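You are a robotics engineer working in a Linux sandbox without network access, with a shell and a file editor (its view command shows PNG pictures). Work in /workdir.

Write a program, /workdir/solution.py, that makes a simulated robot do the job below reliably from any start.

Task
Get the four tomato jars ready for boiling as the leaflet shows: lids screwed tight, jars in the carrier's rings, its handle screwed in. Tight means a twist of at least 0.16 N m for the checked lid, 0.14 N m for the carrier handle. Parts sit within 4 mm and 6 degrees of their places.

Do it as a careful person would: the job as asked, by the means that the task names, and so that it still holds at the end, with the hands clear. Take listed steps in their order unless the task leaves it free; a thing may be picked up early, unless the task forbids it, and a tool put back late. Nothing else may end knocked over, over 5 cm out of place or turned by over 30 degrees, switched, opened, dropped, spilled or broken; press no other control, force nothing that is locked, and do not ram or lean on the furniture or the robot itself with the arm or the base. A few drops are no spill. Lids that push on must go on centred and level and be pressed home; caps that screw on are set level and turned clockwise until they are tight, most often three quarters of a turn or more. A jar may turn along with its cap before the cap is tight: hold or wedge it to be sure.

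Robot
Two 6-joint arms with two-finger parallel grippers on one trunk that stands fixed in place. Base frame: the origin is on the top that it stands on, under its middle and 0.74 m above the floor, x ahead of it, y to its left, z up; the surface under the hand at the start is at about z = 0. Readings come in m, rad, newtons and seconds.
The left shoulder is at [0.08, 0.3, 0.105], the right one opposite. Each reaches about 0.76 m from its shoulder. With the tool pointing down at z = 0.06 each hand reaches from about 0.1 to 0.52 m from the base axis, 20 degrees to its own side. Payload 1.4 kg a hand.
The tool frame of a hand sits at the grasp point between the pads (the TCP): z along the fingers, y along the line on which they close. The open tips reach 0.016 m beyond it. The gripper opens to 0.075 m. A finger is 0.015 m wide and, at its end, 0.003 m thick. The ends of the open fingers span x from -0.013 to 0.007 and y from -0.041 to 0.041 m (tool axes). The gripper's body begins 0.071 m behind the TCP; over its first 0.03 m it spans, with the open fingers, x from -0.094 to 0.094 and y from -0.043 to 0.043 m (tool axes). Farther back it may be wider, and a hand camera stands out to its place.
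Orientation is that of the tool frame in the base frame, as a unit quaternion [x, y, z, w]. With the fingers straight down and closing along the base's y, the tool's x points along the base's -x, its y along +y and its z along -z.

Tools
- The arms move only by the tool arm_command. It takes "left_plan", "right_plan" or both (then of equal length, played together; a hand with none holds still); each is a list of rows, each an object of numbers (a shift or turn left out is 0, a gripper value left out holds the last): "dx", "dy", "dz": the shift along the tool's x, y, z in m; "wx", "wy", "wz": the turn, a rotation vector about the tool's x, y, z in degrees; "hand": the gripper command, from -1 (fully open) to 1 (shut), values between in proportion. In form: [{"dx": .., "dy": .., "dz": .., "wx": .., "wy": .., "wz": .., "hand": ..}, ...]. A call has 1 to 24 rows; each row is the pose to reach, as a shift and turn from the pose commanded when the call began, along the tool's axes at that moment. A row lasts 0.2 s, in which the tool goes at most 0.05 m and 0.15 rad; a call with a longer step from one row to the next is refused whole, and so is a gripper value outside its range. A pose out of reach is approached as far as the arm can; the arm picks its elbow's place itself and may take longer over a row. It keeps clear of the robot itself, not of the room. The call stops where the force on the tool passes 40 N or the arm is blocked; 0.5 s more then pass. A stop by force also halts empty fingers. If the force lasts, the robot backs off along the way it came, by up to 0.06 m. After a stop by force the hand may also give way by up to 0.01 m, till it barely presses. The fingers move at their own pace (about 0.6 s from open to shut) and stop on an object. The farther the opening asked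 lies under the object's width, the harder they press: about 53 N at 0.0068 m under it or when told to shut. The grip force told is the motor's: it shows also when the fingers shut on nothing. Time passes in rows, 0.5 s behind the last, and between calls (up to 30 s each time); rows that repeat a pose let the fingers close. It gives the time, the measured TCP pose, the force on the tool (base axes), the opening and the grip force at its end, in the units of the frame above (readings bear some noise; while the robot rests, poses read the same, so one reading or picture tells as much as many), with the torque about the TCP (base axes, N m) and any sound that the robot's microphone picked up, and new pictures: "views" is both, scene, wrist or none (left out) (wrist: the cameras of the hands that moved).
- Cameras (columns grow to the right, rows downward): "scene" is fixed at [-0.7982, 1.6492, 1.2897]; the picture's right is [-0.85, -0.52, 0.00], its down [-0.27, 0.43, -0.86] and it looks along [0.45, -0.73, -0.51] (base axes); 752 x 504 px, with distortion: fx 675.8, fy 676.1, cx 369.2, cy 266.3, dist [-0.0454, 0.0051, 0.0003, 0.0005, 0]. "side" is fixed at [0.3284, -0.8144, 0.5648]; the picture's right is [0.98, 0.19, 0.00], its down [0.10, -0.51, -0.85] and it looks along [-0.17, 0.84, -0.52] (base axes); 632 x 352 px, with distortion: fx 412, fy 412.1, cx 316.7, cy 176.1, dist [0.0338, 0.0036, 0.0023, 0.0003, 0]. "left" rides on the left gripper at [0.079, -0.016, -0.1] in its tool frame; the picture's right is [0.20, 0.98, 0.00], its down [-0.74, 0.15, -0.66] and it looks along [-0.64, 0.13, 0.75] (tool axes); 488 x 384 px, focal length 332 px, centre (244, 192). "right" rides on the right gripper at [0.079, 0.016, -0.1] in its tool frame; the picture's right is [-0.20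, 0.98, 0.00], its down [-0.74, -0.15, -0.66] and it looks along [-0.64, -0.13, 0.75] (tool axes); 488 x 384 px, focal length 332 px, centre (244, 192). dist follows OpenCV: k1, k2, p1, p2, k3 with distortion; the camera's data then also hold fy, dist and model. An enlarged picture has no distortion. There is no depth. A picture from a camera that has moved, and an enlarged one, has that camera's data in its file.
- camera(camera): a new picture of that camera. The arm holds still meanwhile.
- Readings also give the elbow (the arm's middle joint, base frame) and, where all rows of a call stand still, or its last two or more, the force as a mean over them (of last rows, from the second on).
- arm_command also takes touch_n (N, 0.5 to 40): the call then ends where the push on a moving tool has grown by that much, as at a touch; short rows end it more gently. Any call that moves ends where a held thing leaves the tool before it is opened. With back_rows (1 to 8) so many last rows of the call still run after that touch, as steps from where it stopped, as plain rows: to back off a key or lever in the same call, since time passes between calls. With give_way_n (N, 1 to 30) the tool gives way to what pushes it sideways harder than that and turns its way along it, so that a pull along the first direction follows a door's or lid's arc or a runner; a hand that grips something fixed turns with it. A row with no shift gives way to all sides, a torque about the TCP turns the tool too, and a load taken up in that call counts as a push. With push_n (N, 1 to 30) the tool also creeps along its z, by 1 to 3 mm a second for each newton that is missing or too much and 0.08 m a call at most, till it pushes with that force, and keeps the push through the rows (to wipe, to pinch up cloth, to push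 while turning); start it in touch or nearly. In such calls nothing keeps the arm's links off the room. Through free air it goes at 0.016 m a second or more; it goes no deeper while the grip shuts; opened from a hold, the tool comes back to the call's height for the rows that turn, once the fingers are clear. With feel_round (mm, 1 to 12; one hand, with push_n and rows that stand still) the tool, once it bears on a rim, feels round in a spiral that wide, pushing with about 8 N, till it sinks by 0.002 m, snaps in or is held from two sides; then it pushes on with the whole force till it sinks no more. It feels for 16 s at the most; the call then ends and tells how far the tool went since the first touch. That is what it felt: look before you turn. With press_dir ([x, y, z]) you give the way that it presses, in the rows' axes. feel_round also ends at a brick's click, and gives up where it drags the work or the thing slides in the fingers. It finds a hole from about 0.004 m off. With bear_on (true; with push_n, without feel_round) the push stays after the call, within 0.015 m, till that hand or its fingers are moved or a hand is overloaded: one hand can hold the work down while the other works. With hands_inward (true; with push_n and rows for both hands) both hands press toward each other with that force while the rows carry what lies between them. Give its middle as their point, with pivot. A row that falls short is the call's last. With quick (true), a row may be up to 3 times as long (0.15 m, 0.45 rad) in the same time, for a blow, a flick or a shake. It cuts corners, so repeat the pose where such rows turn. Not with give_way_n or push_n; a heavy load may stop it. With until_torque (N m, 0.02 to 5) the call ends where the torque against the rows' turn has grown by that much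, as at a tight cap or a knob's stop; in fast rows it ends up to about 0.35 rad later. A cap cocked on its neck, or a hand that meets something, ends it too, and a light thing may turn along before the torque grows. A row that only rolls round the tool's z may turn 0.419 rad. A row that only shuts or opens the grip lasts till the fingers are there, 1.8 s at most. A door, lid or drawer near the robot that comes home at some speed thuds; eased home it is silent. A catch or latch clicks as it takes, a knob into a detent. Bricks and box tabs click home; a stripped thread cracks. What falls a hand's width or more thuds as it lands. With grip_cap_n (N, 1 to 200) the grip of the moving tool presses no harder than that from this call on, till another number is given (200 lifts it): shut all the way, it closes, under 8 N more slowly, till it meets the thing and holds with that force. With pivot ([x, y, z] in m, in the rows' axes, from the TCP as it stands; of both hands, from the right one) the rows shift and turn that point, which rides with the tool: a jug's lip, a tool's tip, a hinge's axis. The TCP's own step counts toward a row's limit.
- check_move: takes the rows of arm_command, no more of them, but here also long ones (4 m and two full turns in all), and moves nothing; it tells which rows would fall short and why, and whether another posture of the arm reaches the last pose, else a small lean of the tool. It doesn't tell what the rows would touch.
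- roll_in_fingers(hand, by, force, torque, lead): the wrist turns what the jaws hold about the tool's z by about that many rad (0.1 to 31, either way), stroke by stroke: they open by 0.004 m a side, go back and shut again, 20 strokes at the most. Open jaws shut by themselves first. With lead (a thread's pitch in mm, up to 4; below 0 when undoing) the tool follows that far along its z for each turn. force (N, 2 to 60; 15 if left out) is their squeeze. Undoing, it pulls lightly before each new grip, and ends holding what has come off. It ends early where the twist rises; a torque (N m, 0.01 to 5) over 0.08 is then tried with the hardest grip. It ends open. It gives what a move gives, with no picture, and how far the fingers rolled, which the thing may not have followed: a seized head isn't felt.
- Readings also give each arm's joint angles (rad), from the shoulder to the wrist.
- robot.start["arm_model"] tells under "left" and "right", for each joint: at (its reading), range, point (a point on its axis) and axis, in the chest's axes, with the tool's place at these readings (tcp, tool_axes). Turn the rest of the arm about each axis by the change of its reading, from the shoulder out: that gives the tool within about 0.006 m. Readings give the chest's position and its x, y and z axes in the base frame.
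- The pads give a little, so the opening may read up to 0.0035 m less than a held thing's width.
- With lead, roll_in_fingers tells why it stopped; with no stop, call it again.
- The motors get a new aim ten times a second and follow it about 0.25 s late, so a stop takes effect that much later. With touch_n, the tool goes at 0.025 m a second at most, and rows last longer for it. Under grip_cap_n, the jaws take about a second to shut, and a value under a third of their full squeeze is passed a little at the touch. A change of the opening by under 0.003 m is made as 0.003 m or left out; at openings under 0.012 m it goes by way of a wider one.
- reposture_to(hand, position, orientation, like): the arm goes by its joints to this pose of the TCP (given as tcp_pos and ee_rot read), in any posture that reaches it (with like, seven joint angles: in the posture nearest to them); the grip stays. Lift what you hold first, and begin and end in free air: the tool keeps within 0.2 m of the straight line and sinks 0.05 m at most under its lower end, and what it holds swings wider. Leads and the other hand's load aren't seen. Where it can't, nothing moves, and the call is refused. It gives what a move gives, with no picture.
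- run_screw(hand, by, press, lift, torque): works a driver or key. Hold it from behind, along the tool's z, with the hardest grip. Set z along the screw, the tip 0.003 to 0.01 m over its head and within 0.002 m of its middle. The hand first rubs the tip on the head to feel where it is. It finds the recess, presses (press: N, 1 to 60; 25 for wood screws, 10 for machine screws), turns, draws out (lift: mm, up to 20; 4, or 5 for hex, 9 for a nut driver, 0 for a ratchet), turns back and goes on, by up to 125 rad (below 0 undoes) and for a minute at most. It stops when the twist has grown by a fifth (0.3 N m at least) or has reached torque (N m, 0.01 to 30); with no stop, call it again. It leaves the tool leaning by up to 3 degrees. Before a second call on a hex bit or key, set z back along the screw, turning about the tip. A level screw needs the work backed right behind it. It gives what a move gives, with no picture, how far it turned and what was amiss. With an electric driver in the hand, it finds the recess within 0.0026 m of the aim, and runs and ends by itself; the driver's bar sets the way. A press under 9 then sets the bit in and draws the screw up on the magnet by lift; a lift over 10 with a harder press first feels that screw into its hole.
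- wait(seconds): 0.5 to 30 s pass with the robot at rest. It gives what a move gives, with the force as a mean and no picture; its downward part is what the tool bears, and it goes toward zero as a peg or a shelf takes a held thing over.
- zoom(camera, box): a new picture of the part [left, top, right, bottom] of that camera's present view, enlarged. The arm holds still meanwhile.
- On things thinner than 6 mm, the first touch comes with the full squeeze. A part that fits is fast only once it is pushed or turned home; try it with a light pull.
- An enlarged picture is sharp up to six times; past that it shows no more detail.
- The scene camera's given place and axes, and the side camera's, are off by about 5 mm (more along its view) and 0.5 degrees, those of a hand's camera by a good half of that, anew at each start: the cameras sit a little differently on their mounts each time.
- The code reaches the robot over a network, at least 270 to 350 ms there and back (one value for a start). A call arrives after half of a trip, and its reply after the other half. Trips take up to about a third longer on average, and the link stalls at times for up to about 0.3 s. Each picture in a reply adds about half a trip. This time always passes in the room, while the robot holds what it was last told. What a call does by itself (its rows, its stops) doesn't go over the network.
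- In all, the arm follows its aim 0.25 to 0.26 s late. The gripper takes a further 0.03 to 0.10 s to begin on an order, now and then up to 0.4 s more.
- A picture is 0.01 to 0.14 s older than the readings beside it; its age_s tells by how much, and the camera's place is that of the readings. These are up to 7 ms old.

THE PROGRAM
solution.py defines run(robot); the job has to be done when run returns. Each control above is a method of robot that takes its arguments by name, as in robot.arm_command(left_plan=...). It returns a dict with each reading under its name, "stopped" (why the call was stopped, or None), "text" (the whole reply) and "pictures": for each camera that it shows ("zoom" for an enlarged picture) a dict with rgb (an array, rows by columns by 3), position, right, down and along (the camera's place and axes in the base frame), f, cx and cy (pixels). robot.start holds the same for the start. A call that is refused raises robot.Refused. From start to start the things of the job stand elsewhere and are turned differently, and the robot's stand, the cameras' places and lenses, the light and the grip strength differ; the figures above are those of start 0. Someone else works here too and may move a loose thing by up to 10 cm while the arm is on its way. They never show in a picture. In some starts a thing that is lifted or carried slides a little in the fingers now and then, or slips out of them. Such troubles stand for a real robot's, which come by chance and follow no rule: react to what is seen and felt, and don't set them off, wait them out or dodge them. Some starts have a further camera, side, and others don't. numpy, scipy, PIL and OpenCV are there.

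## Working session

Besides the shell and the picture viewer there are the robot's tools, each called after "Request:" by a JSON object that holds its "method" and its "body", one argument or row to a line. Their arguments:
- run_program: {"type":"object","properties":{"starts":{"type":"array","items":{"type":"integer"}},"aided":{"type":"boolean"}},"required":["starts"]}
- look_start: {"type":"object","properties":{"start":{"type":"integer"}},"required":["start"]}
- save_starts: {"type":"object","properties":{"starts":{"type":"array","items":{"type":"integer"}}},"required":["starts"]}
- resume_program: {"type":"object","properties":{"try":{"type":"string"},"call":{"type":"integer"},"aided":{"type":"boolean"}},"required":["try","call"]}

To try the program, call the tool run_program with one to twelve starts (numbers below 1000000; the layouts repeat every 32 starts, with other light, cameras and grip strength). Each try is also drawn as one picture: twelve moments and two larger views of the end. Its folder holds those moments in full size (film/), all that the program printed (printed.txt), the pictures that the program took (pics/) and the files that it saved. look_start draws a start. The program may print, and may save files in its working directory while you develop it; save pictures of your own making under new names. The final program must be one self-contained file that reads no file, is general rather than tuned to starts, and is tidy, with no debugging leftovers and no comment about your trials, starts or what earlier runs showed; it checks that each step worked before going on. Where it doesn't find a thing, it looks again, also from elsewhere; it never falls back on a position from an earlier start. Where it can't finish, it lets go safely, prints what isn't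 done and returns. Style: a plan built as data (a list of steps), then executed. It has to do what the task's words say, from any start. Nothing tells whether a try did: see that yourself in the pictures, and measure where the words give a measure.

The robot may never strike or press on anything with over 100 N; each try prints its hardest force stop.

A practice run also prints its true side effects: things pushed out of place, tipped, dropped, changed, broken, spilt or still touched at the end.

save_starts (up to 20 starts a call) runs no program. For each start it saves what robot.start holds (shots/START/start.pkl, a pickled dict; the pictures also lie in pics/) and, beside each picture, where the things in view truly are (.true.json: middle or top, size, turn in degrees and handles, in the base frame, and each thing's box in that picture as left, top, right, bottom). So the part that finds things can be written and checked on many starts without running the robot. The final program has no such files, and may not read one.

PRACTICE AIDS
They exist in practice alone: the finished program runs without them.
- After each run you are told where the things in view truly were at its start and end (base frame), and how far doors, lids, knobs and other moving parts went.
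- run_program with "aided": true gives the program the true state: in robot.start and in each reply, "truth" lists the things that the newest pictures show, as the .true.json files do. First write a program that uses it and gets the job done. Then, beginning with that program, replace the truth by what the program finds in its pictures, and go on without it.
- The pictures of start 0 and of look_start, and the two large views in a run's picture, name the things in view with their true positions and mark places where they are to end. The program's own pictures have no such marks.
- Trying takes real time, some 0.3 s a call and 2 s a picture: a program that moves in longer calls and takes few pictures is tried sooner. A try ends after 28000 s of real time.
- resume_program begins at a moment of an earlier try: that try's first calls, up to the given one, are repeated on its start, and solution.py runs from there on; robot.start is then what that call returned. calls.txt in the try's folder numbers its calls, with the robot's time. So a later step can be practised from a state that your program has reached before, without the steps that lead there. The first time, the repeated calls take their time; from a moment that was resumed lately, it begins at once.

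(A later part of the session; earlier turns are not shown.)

View /workdir/v/a.png

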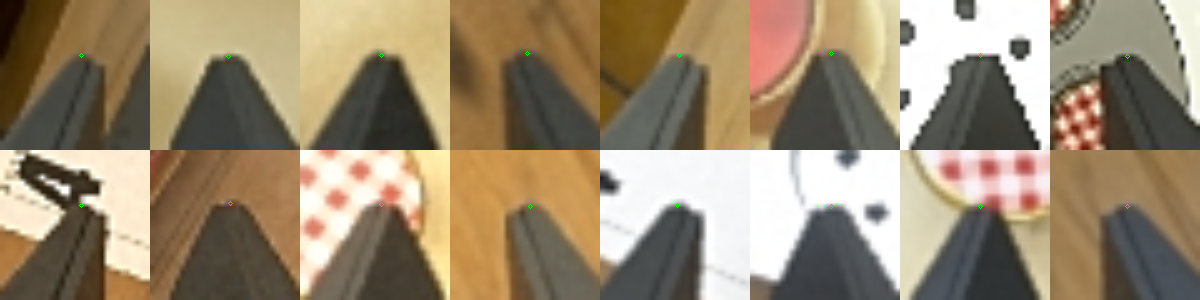

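```bash
cd /workdir; ls; ls src dev runs; wc -l src/* dev/*.py; cat src/a_geom.py src/b_space.py
```

```text
dev
mont.py
pics
runs
shots
solution.py
src
start0
tools_dump.py
tools_dump2.py
v
dev:
004_start22.pkl
004_start24.pkl
007_start2.sight
007_start29.sight
007_start3.sight
007_start7.sight
__pycache__
arm0.py
cam0.py
collect.py
data.py
kin.py
kin0.py
rec.py
t1.py
t2.py
t3.py
t4.py
t5.py
t6.py
t7.py
t8.py
vv.py

runs:
003_start8
004_start22
004_start24
005_start25
006_start25
007_start2
007_start29
007_start3
007_start7

src:
__pycache__
a_geom.py
b_space.py
c_arm.py
d_calib.py
      0 src/__pycache__
    167 src/a_geom.py
    149 src/b_space.py
    168 src/c_arm.py
    156 src/d_calib.py
     44 dev/arm0.py
     23 dev/cam0.py
     45 dev/collect.py
     14 dev/data.py
     50 dev/kin.py
     19 dev/kin0.py
     26 dev/rec.py
     22 dev/t1.py
     19 dev/t2.py
     45 dev/t3.py
     28 dev/t4.py
     29 dev/t5.py
     20 dev/t6.py
     33 dev/t7.py
     18 dev/t8.py
      5 dev/vv.py
   1080 total
import itertools

import cv2
import numpy as np
from scipy import ndimage
from scipy.optimize import least_squares
from scipy.spatial import cKDTree
from scipy.spatial.transform import Rotation

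# ---------------------------------------------------------------------------
# The parts (m)
# ---------------------------------------------------------------------------

JAR_R, JAR_H = 0.028, 0.082
LID_R, LID_H = 0.027, 0.012
HANDLE_L, KNOB_R, KNOB_L, SOCKET_R, SOCKET_L, ROD_R = 0.138, 0.016, 0.028, 0.013, 0.018, 0.005
PLATE_R, PLATE_H, RING_R, RING_TOP = 0.092, 0.005, 0.033, 0.031
BOARD_H = 0.010
RINGS = 0.0403 * np.array([[1, 1, 0], [-1, 1, 0], [-1, -1, 0], [1, -1, 0]])
HOLES = np.array([ring + [r * np.cos(a), r * np.sin(a), PLATE_H] for ring in RINGS
                  for r, a in [(0, 0)] + [(0.017, k * np.pi / 3) for k in range(6)]])

# ---------------------------------------------------------------------------
# Poses: 4 x 4 matrices, singly or in stacks
# ---------------------------------------------------------------------------

X, Y, Z = np.eye(3)
inv = np.linalg.inv
rad = np.radians


def norm(v):
    return np.linalg.norm(v, axis=-1)


def unit(v):
    return v / np.maximum(norm(v), 1e-12)[..., None]


def angle(a, b):
    return np.arccos(np.clip((unit(a) * unit(b)).sum(-1), -1, 1))


def rot(axis, a):
    """Rotation matrices about the coordinate axis 0, 1 or 2."""
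    a = np.asarray(a, float)
    i, j = (axis + 1) % 3, (axis + 2) % 3
    R = np.zeros(a.shape + (3, 3))
    R[..., axis, axis] = 1
    R[..., i, i] = R[..., j, j] = np.cos(a)
    R[..., j, i] = np.sin(a)
    R[..., i, j] = -R[..., j, i]
    return R


def pose(p=(0, 0, 0), R=np.eye(3)):
    p, R = np.asarray(p, float), np.asarray(R, float)
    T = np.zeros(np.broadcast_shapes(p.shape[:-1], R.shape[:-2]) + (4, 4))
    T[..., :3, :3], T[..., :3, 3], T[..., 3, 3] = R, p, 1
    return T


def turn(axis, a):
    return pose(R=rot(axis, a))


def twist(x):
    """The pose with shift x[:3] and rotation vector x[3:]."""
    return pose(x[..., :3], Rotation.from_rotvec(x[..., 3:]).as_matrix())


def untwist(T):
    return np.concatenate([T[..., :3, 3], Rotation.from_matrix(T[..., :3, :3]).as_rotvec()], -1)


def apply(T, points):
    return points @ np.swapaxes(T[..., :3, :3], -1, -2) + (T[..., None, :3, 3] if T.ndim > 2 else T[:3, 3])


def frame(p, axis):
    """A pose at p with its z along the axis and its y level."""
    z = unit(np.asarray(axis, float))
    y = unit(np.cross(Z, z)) if abs(z[2]) < 0.999999 else Y
    return pose(p, np.column_stack([np.cross(y, z), y, z]))


def between(A, B, step, step_turn=0.1):
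    """Poses on the straight way from A (left out) to B."""
    d = untwist(inv(A) @ B)
    n = int(max(1, np.ceil(norm(d[:3]) / step - 1e-6), np.ceil(norm(d[3:]) / step_turn - 1e-6)))
    return A @ twist(np.arange(1, n + 1)[:, None] / n * d)


def grid(*axes):
    """All combinations of the given values, one array for each axis."""
    return [a.ravel() for a in np.meshgrid(*axes, indexing="ij")]


# ---------------------------------------------------------------------------
# Arm kinematics
# ---------------------------------------------------------------------------

SIDE = {"left": 1.0, "right": -1.0}
OTHER = {"left": "right", "right": "left"}
Q_MIN = np.array([-2.583, -1.536, 0.035, -1.536, 0.035, -2.059])
Q_MAX = np.array([3.019, 2.059, 3.054, 1.536, 3.107, 2.059])
UPPER_ARM, FOREARM, WRIST = 0.264, np.array([-0.06, 0, 0.245]), 0.074
WRIST_TO_TCP = np.array([0.044, 0, 0.1662])
OPENING, TIP = 0.075, 0.016


def foot(hand):
    return np.array([0.06, SIDE[hand] * 0.3, 0.105])


def links(hand, q):
    """Places of shoulder, elbow, both wrist joints and TCP, and the six links' axes."""
    s, q = SIDE[hand], np.asarray(q, float)
    R = [rot(2, -s * q[..., 0])]
    for axis, a in [(1, q[..., 1]), (1, q[..., 2]), (1, q[..., 3]),
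                    (0, s * (np.pi / 2 - q[..., 4])), (2, -s * q[..., 5])]:
        R.append(R[-1] @ rot(axis, a))
    P = [foot(hand) + R[0] @ (0.02 * X)]
    for k, arm in [(1, UPPER_ARM * Z), (2, FOREARM), (3, WRIST * Z), (5, WRIST_TO_TCP)]:
        P.append(P[-1] + R[k] @ arm)
    return P, R


def forward(hand, q):
    P, R = links(hand, q)
    return pose(P[-1], R[-1])


def inverse(hand, T):
    """Joint angles for tool poses, and how far each stays from a limit (below 0: out of reach)."""
    s, R = SIDE[hand], T[..., :3, :3]
    w = T[..., :3, 3] - R @ WRIST_TO_TCP - foot(hand)
    swing, out = np.arctan2(w[..., 1], w[..., 0]), norm(w[..., :2])
    R = rot(2, -swing) @ R
    pitch = np.arctan2(R[..., 0, 2], R[..., 2, 2])
    yaw = -np.arcsin(np.clip(R[..., 1, 2], -1, 1))
    R = rot(0, -yaw) @ rot(1, -pitch) @ R
    roll = np.arctan2(R[..., 1, 0], R[..., 0, 0])
    r, h = out - 0.02 - WRIST * np.sin(pitch), w[..., 2] - WRIST * np.cos(pitch)
    a, b = UPPER_ARM, norm(FOREARM)
    bend = np.arccos(np.clip((r * r + h * h - a * a - b * b) / (2 * a * b), -1, 1))
    shoulder = np.arctan2(r, h) - np.arctan2(b * np.sin(bend), a + b * np.cos(bend))
    elbow = bend - np.arctan2(FOREARM[0], FOREARM[2])
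    wrist = (pitch - shoulder - elbow + np.pi) % (2 * np.pi) - np.pi
    q = np.stack([-s * swing, shoulder, elbow, wrist, np.pi / 2 - s * yaw, -s * roll], -1)
    slack = np.minimum(q - Q_MIN, Q_MAX - q).min(-1)
    return q, np.minimum.reduce([slack, bend - 0.25, 4 * (out - 0.06), 1.3 - np.abs(yaw)])


def gravity_torque(hand, q, load=0.0):
    """Rough torques (N m) that the arm's weight and a load (kg) put on the joints."""
    P, R = links(hand, q)
    s = SIDE[hand]
    masses = [(1, 1.0, (P[0] + P[1]) / 2), (2, 0.9, (P[1] + P[2]) / 2), (3, 0.45, (P[2] + P[3]) / 2),
              (5, 0.7, P[3] + R[5] @ [0.005, 0, 0.07]), (5, load, P[4])]
    joints = [(1, P[0], R[1][..., 1]), (2, P[1], R[2][..., 1]), (3, P[2], R[3][..., 1]),
              (4, P[3], -s * R[4][..., 0]), (5, P[3], -s * R[5][..., 2])]
    torque = np.zeros(np.shape(q))
    for j, at, axis in joints:
        moment = sum(m * (c - at) for k, m, c in masses if k >= j)
        torque[..., j] = 9.81 * (moment[..., 0] * axis[..., 1] - moment[..., 1] * axis[..., 0])
    return torque
from a_geom import *  # DEV
# ---------------------------------------------------------------------------
# Free space: the robot as spheres, the things round it as distance functions
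# ---------------------------------------------------------------------------

FINGER = np.array([(x, z, r) for z, r, xs in [
    (0.014, 0.002, (0.005, -0.003, -0.011)),
    (0.002, 0.003, (0.004, -0.009, -0.022)),
    (-0.012, 0.0045, (0.003, -0.016, -0.035)),
    (-0.028, 0.0065, (0.001, -0.015, -0.032, -0.050)),
    (-0.045, 0.009, (-0.001, -0.022, -0.045, -0.066)),
    (-0.060, 0.012, (-0.003, -0.024, -0.045, -0.066, -0.085))] for x in xs])
PALM = np.array([(x, y, -0.081, 0.017) for x in (-0.08, -0.056, -0.032, -0.008) for y in (-0.032, 0, 0.032)]
                + [(-0.044, 0, z, 0.032) for z in (-0.11, -0.14, -0.17)]
                + [(-0.083, 0, -0.1, 0.019), (0.087, -0.017, -0.109, 0.019), (0.06, -0.013, -0.114, 0.008),
                   (0.035, -0.01, -0.117, 0.008), (0.01, -0.007, -0.12, 0.008)])
NOTHING = np.zeros((0, 4))


def hand_spheres(hand, width):
    """Rows of x, y, z and radius in the tool frame; the fingers come first."""
    x, z, r = FINGER.T
    fingers = [np.column_stack([x, s * (width / 2 + r), z, r]) for s in (1, -1)]
    return np.vstack(fingers + [PALM * [1, SIDE[hand], 1, 1]])


def arm_spheres(hand, q):
    """Centres and radii for wrist, forearm and upper arm."""
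    P, R = links(hand, q)
    parts = [(P[3] + R[3] @ [-0.055, 0, 0], 0.044), (P[2] + R[3] @ [0, 0.015, 0], 0.042),
             (P[2] + R[3] @ [0, -0.015, 0], 0.042), (P[1] + R[2] @ [-0.03, 0, 0.02], 0.05)]
    parts += [(P[1] + R[2] @ [-0.06, 0, z], 0.036) for z in (0.06, 0.11, 0.16, 0.2)]
    parts += [(P[0] + R[1] @ (z * Z), 0.04) for z in (0.06, 0.11, 0.16, 0.21)] + [(P[1], 0.05)]
    return np.stack([c for c, _ in parts], -2), np.array([r for _, r in parts])


def cylinder(T, radius, low, high):
    """Distance to a cylinder along the z of T, from low to high."""
    def distance(points):
        p = (points - T[:3, 3]) @ T[:3, :3]
        a = np.hypot(p[..., 0], p[..., 1]) - radius
        b = np.abs(p[..., 2] - (low + high) / 2) - (high - low) / 2
        return np.hypot(np.maximum(a, 0), np.maximum(b, 0)) + np.minimum(np.maximum(a, b), 0)
    return distance


def box(T, low, high):
    low, high = np.array(low), np.array(high)

    def distance(points):
        d = np.abs((points - T[:3, 3]) @ T[:3, :3] - (low + high) / 2) - (high - low) / 2
        return norm(np.maximum(d, 0)) + np.minimum(d.max(-1), 0)
    return distance


def balls(centres, radii):
    trees = [(cKDTree(centres[np.ceil(radii / 0.017) == k]), radii[np.ceil(radii / 0.017) == k].max())
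             for k in np.unique(np.ceil(radii / 0.017))]
    return lambda points: np.minimum.reduce(
        [np.minimum(tree.query(points, distance_upper_bound=0.13)[0] - r, 0.09) for tree, r in trees])


def level(height):
    return lambda points: points[..., 2] - height


def with_margin(shape, margin):
    return lambda points: shape(points) - margin


MAST = [cylinder(pose(), 0.052, 0, 0.09), cylinder(frame(0.06 * Z, [-0.28, 0, 1]), 0.04, 0, 1.0)]


class Space:
    """Where one arm may be, with a given opening and load, among given shapes."""

    def __init__(self, hand, shapes, width=OPENING, load=NOTHING):
        self.hand, self.shapes = hand, shapes
        self.tool = np.vstack([hand_spheres(hand, width), load])

    def tool_clearance(self, T):
        centres = apply(T, self.tool[:, :3])
        return np.minimum.reduce([(shape(centres) - self.tool[:, 3]).min(-1) for shape in self.shapes])

    def clearance(self, q):
        """The least distance to the shapes and to the arm's own foot and upper arm."""
        q = np.atleast_2d(q)
        if len(q) > 1500:
            return np.concatenate([self.clearance(part) for part in np.array_split(q, len(q) // 1000 + 1)])
        P, R = links(self.hand, q)
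        arm, arm_radii = arm_spheres(self.hand, q)
        centres = np.concatenate([apply(pose(P[4], R[5]), self.tool[:, :3]), arm], 1)
        radii = np.r_[self.tool[:, 3], arm_radii + 0.004]
        least = np.minimum.reduce([(shape(centres) - radii).min(-1) for shape in self.shapes])
        n = len(self.tool) + 3
        p = (centres[:, :n] - P[0][:, None]) @ R[0]
        base = cylinder(pose([-0.02, 0, -0.105]), 0.037, 0, 0.07)(p)
        shoulder = cylinder(turn(0, np.pi / 2), 0.036, -0.042, 0.042)(p)
        upper = cylinder(pose(), 0.034, 0, UPPER_ARM)((centres[:, :n] - P[0][:, None]) @ R[1])
        return np.minimum(least, (np.minimum.reduce([base, shoulder, upper]) - radii[:n]).min(-1) - 0.003)

    def rate(self, T, slack=0.03):
        """Joint angles and clearance for a stack of tool poses; -1 where out of reach."""
        q, spare = inverse(self.hand, T)
        clear = np.full(len(T), -1.0)
        if (spare > slack).any():
            clear[spare > slack] = self.clearance(q[spare > slack])
        return q, clear

    def route(self, start, goal, margin=0.02, upright=None):
        """Corners of a way in joint space that keeps the margin, less only close to its ends.

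        With upright (a direction in the tool frame) ways that tip it least are preferred."""
        ends = np.array([start, goal])
        tight = np.minimum(self.clearance(ends) - 0.003, margin)
        reach = np.array([0.4, 0.4, 0.35, 0.25, 0.2, 0.1])

        def free(a, b):
            n = int(np.abs(b - a) @ reach / 0.015) + 2
            q = a + (b - a) * np.linspace(0, 1, n)[:, None]
            need = np.minimum(margin, (tight + 0.1 * np.abs(q[:, None] - ends) @ reach).min(1))
            again, spare = inverse(self.hand, forward(self.hand, q))
            usable = (np.abs(again - q).max(1) < 1e-3) & (spare > min(spare[0], spare[-1], 0.02) - 0.01)
            return usable.all() and (self.clearance(q[::4]) >= need[::4]).all() and (self.clearance(q) >= need).all()

        def cost(way):
            way = np.array(way)
            length = (np.abs(np.diff(way, axis=0)) @ reach).sum()
            if upright is None:
                return length
            return length + 0.3 * angle(forward(self.hand, way)[:, :3, :3] @ upright, Z).max()

        if free(start, goal):
            return [start, goal]
        rng = np.random.default_rng(0)

        def raised(q, by):
            return np.clip(q + by * np.array([0, -1, 0.2, 0.3, 0, 0]), Q_MIN + 0.05, Q_MAX - 0.04)
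        for spread in (0.15, 0.3, 0.5, 0.8):
            ways = []
            for k in range(60):
                shares = [rng.uniform(0.2, 0.8)] if k % 2 else [rng.uniform(0, 0.2), rng.uniform(0.8, 1)]
                vias = [raised(start + (goal - start) * u + rng.normal(0, spread * 0.6, 6), rng.uniform(0, 1.5 * spread))
                        for u in shares]
                ways.append([start] + vias + [goal])
            for way in sorted(ways, key=cost):
                if self.clearance(np.array(way[1:-1])).min() > tight.min() and all(map(free, way, way[1:])):
                    return way
        return Nonewc: src/__pycache__: Is a directory
```

```bash
cd /workdir; cat src/c_arm.py src/d_calib.py
```

```text
from b_space import *  # DEV
# ---------------------------------------------------------------------------
# An arm with its camera. Poses are true ones; the arm's errors are taken out here.
# ---------------------------------------------------------------------------

# Joint offsets (6), joint give for each N m (6), camera mount (6), foot shift (3).
ERROR_MEAN = np.r_[np.zeros(6), rad([0, 0.1, 0.2, 0.5, 1.0, 1.0]), np.zeros(9)]
ERROR_SPREAD = np.r_[rad([1.5, 1, 1, 2.5, 1.5, 1.5]), rad([1e-3, 0.1, 0.15, 0.4, 0.8, 0.8]),
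                     0.003, 0.003, 0.007, rad([0.35, 0.35, 0.35]), 0.0005, 0.0005, 0.0005]


class Trouble(Exception):
    """A step did not work out."""


def camera_pose(picture):
    axes = np.column_stack([picture["right"], picture["down"], picture["along"]])
    return pose(picture["position"], Rotation.from_matrix(axes).as_matrix())


class View:
    """A picture from a hand's camera."""

    def __init__(self, arm, picture):
        self.arm, self.load, self.width = arm, arm.load, arm.width
        self.rgb, self.f = picture["rgb"], picture["f"]
        self.centre = np.array([picture["cx"], picture["cy"]]) - 0.5
        self.q = inverse(arm.hand, camera_pose(picture) @ inv(arm.given_mount))[0]
        self.refresh()

    def refresh(self):
        self.tool = self.arm.true_pose(self.q, self.load)
        self.T = self.tool @ self.arm.mount

    def project(self, points, T=None):
        T = self.T if T is None else T
        p = (points - T[:3, 3]) @ T[:3, :3]
        return p[..., :2] / np.maximum(p[..., 2:], 1e-3) * self.f + self.centre

    def rays(self, pixels):
        p = (np.asarray(pixels, float) - self.centre) / self.f
        return unit(np.concatenate([p, np.ones(p.shape[:-1] + (1,))], -1) @ self.T[:3, :3].T)

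    def on_level(self, pixels, height):
        rays = self.rays(pixels)
        return self.T[:3, 3] + rays * (height - self.T[2, 3]) / np.minimum(rays[..., 2:], -1e-3)

    def open_area(self):
        """The pixels that the hand itself leaves free."""
        hidden = np.zeros(self.rgb.shape[:2], np.uint8)
        n = len(FINGER)
        for part in np.split(hand_spheres(self.arm.hand, self.width)[:2 * n + 12], [n, 2 * n]):
            hull = np.vstack([part[:, :3] + (part[:, 3:] + 0.001) * d for d in np.r_[np.eye(3), -np.eye(3)]])
            hull = hull[apply(inv(self.arm.mount), hull)[:, 2] > 0.01]
            pixels = self.project(hull, self.arm.mount).astype(np.int32)
            cv2.fillConvexPoly(hidden, cv2.convexHull(pixels), 1)
        return hidden == 0


class Arm:
    def __init__(self, robot, hand):
        self.robot, self.hand = robot, hand
        self.errors = ERROR_MEAN.copy()
        self.load = 0.0
        self.take_readings(robot.start)
        self.aim = self.read
        self.trim = np.zeros(6)
        self.given_mount = inv(self.read) @ camera_pose(robot.start["pictures"][hand])

    def take_readings(self, reply):
        def get(name):
            return np.array(reply[f"{self.hand}_{name}"])
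        self.read = pose(get("tcp_pos"), Rotation.from_quat(get("ee_rot")).as_matrix())
        self.force, self.torque = get("force"), get("torque")
        self.width, self.grip_force = float(get("width")), float(get("grip_force"))

    def joint_error(self, q, load, errors):
        return errors[:6] + errors[6:12] * gravity_torque(self.hand, q, load)

    def true_pose(self, q, load, errors=None):
        errors = self.errors if errors is None else errors
        return pose(errors[18:]) @ forward(self.hand, q + self.joint_error(q, load, errors))

    @property
    def mount(self):
        return self.given_mount @ twist(self.errors[12:18])

    @property
    def T(self):
        return self.true_pose(inverse(self.hand, self.read)[0], self.load)

    @property
    def q(self):
        return inverse(self.hand, self.T)[0]

    def read_joints(self, T):
        """What the joints read when the tool truly is at T."""
        q = inverse(self.hand, pose(-self.errors[18:]) @ T)[0]
        return q - self.joint_error(q - self.errors[:6], self.load, self.errors)

    def send(self, aims, grip=None, **options):
        """Play rows to the given motor aims; returns why they were stopped, or None."""
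        for first in range(0, len(aims), 24):
            part = aims[first:first + 24]
            steps = untwist(inv(self.aim) @ part) * np.r_[np.ones(3), np.full(3, np.degrees(1))]
            rows = [dict(zip(("dx", "dy", "dz", "wx", "wy", "wz"), map(float, step))) for step in steps]
            if grip is not None:
                rows[0]["hand"] = float(grip)
            try:
                self.reply = self.robot.arm_command(**{self.hand + "_plan": rows}, **options)
            except self.robot.Refused as refusal:
                raise Trouble(f"a move was refused: {refusal}")
            self.take_readings(self.reply)
            self.aim = part[-1]
            if self.reply["stopped"] or "push_n" in options:
                self.aim, self.trim = self.read, np.zeros(6)
            if self.reply["stopped"]:
                return self.reply["stopped"]
        return None

    def play(self, poses, **options):
        """Go through true poses, one a row."""
        aims = forward(self.hand, np.clip(self.read_joints(poses) + self.trim, Q_MIN, Q_MAX))
        return self.send(np.concatenate([between(self.aim, aims[0], 0.048, 0.145), aims[1:]]), **options)

    def glide(self, T, step=0.02, **options):
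        return self.play(between(self.T, T, step), **options)

    def follow(self, way, step=0.04, grip=None):
        """Go along the corners of a way in joint space, starting and ending gently."""
        q = np.vstack([np.linspace(a, b, 40) for a, b in zip(way, way[1:])])
        moves = untwist(inv(forward(self.hand, q[:-1])) @ forward(self.hand, q[1:]))
        rows = np.maximum.reduce([norm(moves[:, :3]) / step, norm(moves[:, 3:]) / 0.135,
                                  np.abs(np.diff(q, axis=0)).max(1) / 0.2])
        along = np.r_[0, np.cumsum(rows)]
        marks = np.r_[np.linspace(0.5, along[-1] - 0.4, int(np.ceil(along[-1])) + 1) if along[-1] > 1 else [], along[-1]]
        poses = forward(self.hand, np.column_stack([np.interp(marks, along, column) for column in q.T]))
        self.trim = np.zeros(6)
        stopped = self.play(poses, grip=grip)
        if stopped:
            raise Trouble(f"the {self.hand} arm was stopped on its way: {stopped}")

    def settle(self, T, within=0.0008, tries=3):
        """Make up for sag and friction until the readings say that the tool is at T."""
        for _ in range(tries):
            off = untwist(inv(self.T) @ T)
            if norm(off[:3]) < within and norm(off[3:]) < 12 * within:
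                return
            now = inverse(self.hand, self.read)[0]
            self.trim = np.clip(inverse(self.hand, self.aim)[0] - now, -0.1, 0.1)
            if self.play(T[None]):
                raise Trouble(f"the {self.hand} arm met something")

    def set_grip(self, width, **options):
        self.send(self.aim[None], grip=1 - 2 * width / OPENING, **options)

    def look(self, at=None, radius=0.0):
        """A picture; enlarged round a point if one is given."""
        if at is not None:
            p = apply(inv(self.T @ self.mount), at)
            full = self.robot.start["pictures"][self.hand]
            size = np.array(full["rgb"].shape[1::-1])
            half = size / 2 * max(2 * radius * full["f"] / p[2] / size[1], 1 / 5)
            if p[2] > 0 and half[0] < 0.45 * size[0]:
                mid = np.clip(p[:2] / p[2] * full["f"] + [full["cx"], full["cy"]], half, size - half)
                corners = [int(v) for v in np.r_[mid - half, mid + half]]
                return View(self, self.robot.zoom(camera=self.hand, box=corners)["pictures"]["zoom"])
        return View(self, self.robot.camera(camera=self.hand)["pictures"][self.hand])
from c_arm import *  # DEV
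# ---------------------------------------------------------------------------
# The carrier's drain holes: they place the carrier and calibrate the arms
# ---------------------------------------------------------------------------


def sample(image, pixels, border=0):
    """The picture's values at a 2-d array of pixel positions."""
    pixels = np.clip(pixels, -9, 9999).astype(np.float32)
    return cv2.remap(image, pixels[..., 0], pixels[..., 1], cv2.INTER_LINEAR, borderValue=(border,) * 4)


def chart(centre, half, cell, height):
    """The points of a level square, as rows (y) of columns (x)."""
    x, y = np.meshgrid(np.arange(-half, half, cell) + centre[0], np.arange(-half, half, cell) + centre[1])
    return np.stack([x, y, np.full_like(x, height)], -1)


def peaks(score, size, least):
    """Rows and columns of the local maxima, the strongest first."""
    top = (score >= cv2.dilate(score, np.ones((size, size), np.uint8))) & (score > least)
    rows, columns = np.nonzero(top)
    order = np.argsort(-score[rows, columns])
    return rows[order], columns[order]


def dark_spots(view, centre, half):
    """Pixels of hole-sized dark spots on a grey ground."""
    cell = 0.0006
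    points = chart(centre, half, cell, PLATE_H)
    pixels = view.project(points)
    flat = sample(view.rgb.astype(np.float32), pixels)
    seen = cv2.erode(sample(view.open_area().astype(np.float32), pixels), np.ones((11, 11))) > 0.99
    light = np.log(flat.mean(-1) + 10)
    soft = cv2.GaussianBlur(light, (0, 0), 1.3)
    around = [np.roll(soft, (round(8.5 * np.sin(a)), round(8.5 * np.cos(a))), (0, 1)) for a in np.arange(12) * np.pi / 6]
    contrast = np.min(around, 0) - cv2.GaussianBlur(light, (0, 0), 2.2)
    ground = cv2.GaussianBlur(flat, (0, 0), 6)
    grey = (ground[..., 0] - ground[..., 2]) < 0.33 * ground[..., 0]
    spots = []
    for row, column in list(zip(*peaks(contrast * (seen & grey), 11, 0.1)))[:80]:
        near = np.s_[row - 8:row + 9, column - 8:column + 9]
        if soft[near].shape == (17, 17):
            depth = np.clip((soft[row, column] + contrast[row, column] - soft[near]) / contrast[row, column] - 0.25, 0, 0.5)
            depth *= norm(np.moveaxis(np.mgrid[-8:9, -8:9], 0, -1)) < 8.3
            if depth.sum() > 15:
                spots.append((points[near] * depth[..., None]).sum((0, 1)) / depth.sum())
    return view.project(np.reshape(spots, (-1, 3)))


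class Sighting:
    """The camera's pose in the carrier's frame, as the holes in one picture give it."""

    def __init__(self, view, camera, weight, holes):
        self.view, self.camera, self.weight, self.holes = view, camera, weight, holes

    def carrier(self, like=None):
        """The carrier's pose; of its two alike turns the one nearer to a given pose."""
        if like is not None and (self.view.T @ inv(self.camera))[:3, 0] @ like[:3, 0] < 0:
            self.camera = turn(2, np.pi) @ self.camera
        return self.view.T @ inv(self.camera)


def laid_flat(T, height=0.0):
    return pose([T[0, 3], T[1, 3], height], rot(2, np.arctan2(T[1, 0], T[0, 0])))


def sight_carrier(view, near, half=0.14, least=11):
    spots = dark_spots(view, near, half)
    if len(spots) < least:
        return None
    flat = view.on_level(spots, PLATE_H)
    flat_tree, pixel_tree = cKDTree(flat), cKDTree(spots)
    guesses = []
    for yaw in rad(np.arange(0, 180, 4)):
        model = HOLES @ rot(2, yaw).T
        middles = (flat[:, None] - model[::7]).reshape(-1, 3)
        votes = np.exp(-(flat_tree.query(middles[:, None] + model, distance_upper_bound=0.012)[0] / 0.005) ** 2).sum(1)
        guesses += [(votes[k], pose(middles[k], rot(2, yaw))) for k in np.argsort(-votes)[:3]]
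    scale = view.f / norm(view.T[:3, 3] - flat.mean(0))
    best = None
    for _, guess in sorted(guesses, key=lambda g: -g[0])[:10]:
        camera, shift = inv(guess) @ view.T, np.zeros(6)
        for tolerance in (0.007, 0.004, 0.002, 0.001):
            gap, match = pixel_tree.query(view.project(HOLES, camera @ twist(shift)))
            used = gap < max(tolerance * scale, 1.0)
            if used.sum() < 0.6 * least:
                break

            def misfit(x):
                pixels = view.project(HOLES[used], camera @ twist(x)) - spots[match[used]]
                return np.r_[pixels.ravel() / np.hypot(0.25, 0.00012 * scale), x / 0.1]
            fit = least_squares(misfit, shift, method="lm")
            shift = fit.x
        else:
            rings = len(set(np.nonzero(used)[0] // 7))
            score = used.sum() - 0.1 * fit.cost
            if used.sum() >= least and rings >= 3 and (best is None or score > best[0]):
                best = score, camera @ twist(shift), fit.jac, used
    if best is None:
        return None
    _, camera, jacobian, used = best
    doubt = inv(jacobian.T @ jacobian) + np.diag(np.r_[np.full(3, 0.0004), np.full(3, rad(0.1))] ** 2)
    sighting = Sighting(view, camera, np.linalg.cholesky(inv(doubt)).T, used)
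    return sighting if angle(sighting.carrier()[:3, 2], Z) < rad(12) else None


def finger_tips(views):
    """Pixels of both open fingertips: what stays dark and grey while the ground passes by."""
    stack = np.array([cv2.GaussianBlur(view.rgb.astype(np.float32), (0, 0), 0.6) for view in views])
    warm = np.sort(stack[..., 0] - stack[..., 2], 0)[-4:-1].mean(0)
    tips = []
    for point in FINGERTIPS:
        column, row = views[0].project(point, views[0].arm.given_mount).astype(int)
        patch = cv2.resize(warm[row - 35:row + 45, column - 40:column + 40], None, fx=4, fy=4)
        finger = ndimage.binary_opening(patch < np.percentile(patch, [4, 70]).mean(), iterations=3)
        parts = ndimage.label(finger)[0]
        rows, columns = np.nonzero(parts == np.argmax(np.bincount(parts[-1], minlength=2)[1:]) + 1)
        if not len(rows):
            return None
        end = rows < rows.min() + 10
        tips.append([column - 40 + (columns[end].mean() + 0.5) / 4 - 0.5, row - 35 + (rows.min() + 0.5) / 4 - 0.5])
    return np.array(tips)


FINGERTIPS = np.array([[0.007, -0.0388, TIP], [0.007, 0.0388, TIP]])


def calibrate(arms, sightings, carrier, tips):
    """Fit the arms' errors and the carrier's pose to the sightings and to the fingertips' pixels."""
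    n = len(ERROR_MEAN)
    for sighting in sightings:
        sighting.carrier(carrier)
    groups = [[s for s in sightings if s.view.arm is arm] for arm in arms]

    def misfit(x, only=None):
        C = carrier @ twist(np.r_[x[0], x[1], 0, 0, 0, x[2]])
        parts = [x[3:]]
        for k, (arm, group) in enumerate(zip(arms, groups)):
            errors = ERROR_MEAN + ERROR_SPREAD * x[3 + k * n:3 + (k + 1) * n]
            mount = arm.given_mount @ twist(errors[12:18])
            if arm.hand in tips:
                view, pixels = tips[arm.hand]
                parts.append((view.project(FINGERTIPS, mount) - pixels).ravel() / 1.5)
            if group:
                cameras = arm.true_pose(np.array([s.view.q for s in group]), 0.0, errors) @ mount
                off = untwist(inv(C @ np.array([s.camera for s in group])) @ cameras)
                off = np.einsum("nij,nj->ni", np.array([s.weight for s in group]), off)
                parts.append((off / (1 + (norm(off)[:, None] / 8) ** 2) ** 0.25).ravel())
        return np.concatenate(parts)
    fit = least_squares(misfit, np.r_[np.zeros(3), *[(arm.errors - ERROR_MEAN) / ERROR_SPREAD for arm in arms]], method="lm")
    for k, arm in enumerate(arms):
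        arm.errors = ERROR_MEAN + ERROR_SPREAD * fit.x[3 + k * n:3 + (k + 1) * n]
    for sighting in sightings:
        sighting.view.refresh()
    return carrier @ twist(np.r_[fit.x[0], fit.x[1], 0, 0, 0, fit.x[2]])
```

```bash
cd /workdir; cat dev/rec.py dev/collect.py dev/data.py dev/vv.py dev/t8.py; cat tools_dump2.py
```

```text
"""Development only: a robot wrapper that logs every call."""
import pickle,time,sys,builtins
class Rec:
    def __init__(s,robot):
        s._r=robot;s.start=robot.start;s.Refused=robot.Refused;s.log=[];s.tag='';s.truth=robot.start.get('truth');s.t=0
        s._add('start',{},robot.start,0)
    def _add(s,name,k,r,wall):
        e={a:b for a,b in r.items() if a!='pictures'}
        e['pictures']={c:{a:b for a,b in p.items() if a!='rgb'} for c,p in r.get('pictures',{}).items()}
        e.update(name=name,args=k,wall=wall,tag=s.tag,n=len(s.log));s.log.append(e)
        if r.get('truth'): s.truth=r['truth']
        s.t=r.get('time_s',s.t)
    def __getattr__(s,name):
        def f(**k):
            t=time.time()
            try: r=getattr(s._r,name)(**k)
            except s.Refused as e:
                s._add(name,k,{'refused':str(e)},0);raise
            s._add(name,k,r,time.time()-t);return r
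        return f
    def save(s): pickle.dump(s.log,open('log.pkl','wb'))
_f=None
def note(*a):
    global _f
    if _f is None: _f=open('notes.txt','w',buffering=1)
    print(*a,file=_f)
from c_arm import *
from rec import *
def truth_pose(t):
    return pose(t['centre'],rot(2,rad(t['yaw']))@rot(0,rad(t['tilt'])))
def viewposes(arm,P,dists,leans):
    az,le,d,ro=grid(np.arange(0,6.28,.26),leans,dists,np.arange(0,6.28,.26))
    return pose(P)@turn(2,az)@turn(1,np.pi-le)@pose(-d[:,None]*Z)@turn(2,ro-az)@turn(0,np.full(len(az),-.3))@inv(arm.mount)
def run(robot):
    robot=Rec(robot);arms={h:Arm(robot,h) for h in SIDE};views=[];rng=np.random.default_rng(1)
    import json
    tr=robot.start['truth'];leaf=[t for t in tr if 'leaflet' in t['name']];leaf=leaf[0]['centre'] if leaf else [.595,.127,0]
    def shapes(h):
        o=arms[OTHER[h]];c,r=arm_spheres(o.hand,o.q);S=hand_spheres(o.hand,.075)
        s=[level(0),box(pose([leaf[0]-.0965,leaf[1],0],rot(1,.45)),[0,-.22,-.1],[.3,.22,.3]),cylinder(pose(foot(o.hand)),.065,-.1,.04),balls(np.r_[c,apply(o.T,S[:,:3])],np.r_[r,S[:,3]])]+MAST
        return s+[cylinder(pose(t['centre']),.035 if t['tilt']<10 else .05,-.05,.045) for t in tr if t['name']=='tomato jar']+[level(.03)]
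    def go(a,q):
        w=Space(a.hand,shapes(a.hand)).route(a.q,q,.03)
        if w is None: note('no route');return False
        a.follow(w);return True
    def shot(a,tag,*args):
        v=a.look(*args);views.append(dict(hand=a.hand,tag=tag,n=len(robot.log)-1,q=v.q,f=v.f,centre=v.centre,width=v.width,rgb=v.rgb))
    try:
        for h,a in arms.items():
            q=a.q;q[1]-=.35;a.follow([a.q,q]);go(a,np.array([-.9,-.6,1.7,1.45,1.57,0]))
        C=np.array([t for t in tr if t['name']=='jar carrier'][0]['centre'])
        for h,a in arms.items():
            for j in (-1.4,-.8,-.2,.4): go(a,np.array([j,-.52,1.55,1.43,1.05,1.8]));shot(a,'survey')
            for j in (.45,-.15,-.75,-1.35,-1.9): go(a,np.array([j,-.73,1.79,1.45,1.25,1.95]));shot(a,'survey')
            sp=Space(h,shapes(h));q,c=sp.rate(viewposes(a,C,[.24,.3,.38],[.1,.3,.5,.7]),.06);q=q[c>.035];ch=[]
            for k in range(9):
                s=np.min([norm((q-p)*[1,1,1,1,1,.5]) for p in ch],0) if ch else q[:,5]
                ch.append(q[np.argmax(s)])
            for p in sorted(ch,key=lambda p:-p[5]):
                if go(a,p): shot(a,'calib',C,.11)
            for t in tr:
                if t['name'] in('tomato jar','checked lid','carrier handle') and (t['name']=='tomato jar')==(h=='left'):
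                    P=np.array(t['centre']);q,c=sp.rate(viewposes(a,P,[.2,.24],[.15,.35,.55]),.06);q=q[c>.025]
                    for k in range(2):
                        if not len(q): note('no view',t);break
                        i=np.argmin(norm((q-a.q))+rng.uniform(0,1,len(q)))
                        if go(a,q[i]): shot(a,t['name'],P,.09 if 'handle' in t['name'] else .07)
                        cp=(forward(h,q)@a.mount)[:,:3,3];q=q[angle(cp-P,cp[i]-P)>.55]
            go(a,np.array([-.9,-.6,1.7,1.45,1.57,0]))
    except Trouble as e: print('trouble',e)
    robot.save();pickle.dump(dict(views=views,mount={h:a.given_mount for h,a in arms.items()},truth=tr),open('views.pkl','wb'))
import sys,pickle,time,glob;sys.path[:0]=['/workdir','/workdir/src','/workdir/dev']
from d_calib import *
from mont import mont
np.set_printoptions(precision=2,suppress=True,linewidth=190)
def loadviews(run):
    D=pickle.load(open(f'/workdir/runs/{run}/views.pkl','rb'));arms={}
    for h in SIDE:
        a=Arm.__new__(Arm);a.hand=h;a.errors=ERROR_MEAN.copy();a.load=0.;a.given_mount=D['mount'][h];arms[h]=a
    V=[]
    for i,d in enumerate(D['views']):
        v=View.__new__(View);v.__dict__.update(d);v.arm=arms[d['hand']];v.load=d.get('load',0.);v.i=i;v.refresh();V.append(v)
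    log=pickle.load(open(f'/workdir/runs/{run}/log.pkl','rb'))
    return arms,V,D['truth'],log
def named(tr,n): return [t for t in tr if n in t['name']]
import sys,pickle,cv2;sys.path[:0]=['..','../src']
from mont import mont
D=pickle.load(open(f'../runs/{sys.argv[1]}/views.pkl','rb'))
V=[(i,v) for i,v in enumerate(D['views']) if eval(sys.argv[2])]
mont([v['rgb'][:,:,::-1] for i,v in V],int(sys.argv[3]),sys.argv[5] if len(sys.argv)>5 else '../v/a.png',int(sys.argv[4]),[i for i,v in V])
from data import *
tipims=[]
for run in sys.argv[1:]:
    arms,V,tr,log=loadviews(run);c=named(tr,'jar carrier')[0];C0=pose([*c['centre'][:2],0],rot(2,rad(c['yaw'])))
    t=time.time();S=[s for s in (sight_carrier(v,C0[:3,3]) for v in V if v.tag in('calib','survey')) if s];t1=time.time()-t
    tips={}
    for h in SIDE:
        sv=[v for v in V if v.hand==h and v.tag=='survey'];px=finger_tips(sv);tips[h]=(sv[0],px)
        for p in px:
            im=cv2.resize(sv[2].rgb[int(p[1])-10:int(p[1])+20,int(p[0])-15:int(p[0])+15,::-1],None,fx=5,fy=5);cv2.circle(im,(int((p[0]%1+15.5)*5),int((p[1]%1+10.5)*5)),2,(0,255,0));tipims.append(im)
    for tp in ({},tips):
        t=time.time();C=calibrate(list(arms.values()),S,laid_flat(S[-1].carrier(C0)),tp)
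        print(run,len(S),'t %.1f %.1f'%(t1,time.time()-t),'C err',untwist(inv(C0)@C)[[0,1,5]]*[1e3,1e3,57])
        for h,a in arms.items():
            e=a.errors;print(' ',h,np.degrees(e[:6]).round(1),np.degrees(e[7:12]),(e[12:15]*1e3).round(1),np.degrees(e[15:18]).round(1),(e[18:]*1e3).round(1),'tip',(tips[h][0].project(FINGERTIPS,a.mount)-tips[h][1]).ravel().round(1))
            E=np.array([untwist(inv(C)@s.carrier(C))*[1e3,1e3,1e3,57,57,57] for s in S if s.view.hand==h]);print('     n',len(E),'rms',np.sqrt((E**2).mean(0)),'max',np.abs(E).max(0))
    pickle.dump((S,tips),open(f'/workdir/dev/{run}.sight','wb'))
mont(tipims,8,'../v/a.png')
import json,pickle,sys,glob,os
import numpy as np
for s in range(32):
    st=pickle.load(open(f'shots/{s}/start.pkl','rb'))
    t=json.load(open(f'shots/{s}/pics/000_scene.true.json'))
    f=lambda o:'(%.2f %.2f%s)'%(o['centre'][0],o['centre'][1],'' if o['tilt']<3 else ' z%.3f t%d y%d'%(o['centre'][2],o['tilt'],o['yaw']))
    g=lambda n:' '.join(f(o) for o in t['things'] if o['name']==n)
    c=[o for o in t['things'] if o['name']=='jar carrier'][0]
    print(s,'C',g('jar carrier'),c['yaw'],'Leaf',g('preserves leaflet'),'side',np.round(st['pictures']['side']['position'],1) if 'side' in st['pictures'] else None)
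    print('   J',g('tomato jar'),'\n   L',g('checked lid'),'H',g('carrier handle'))
```

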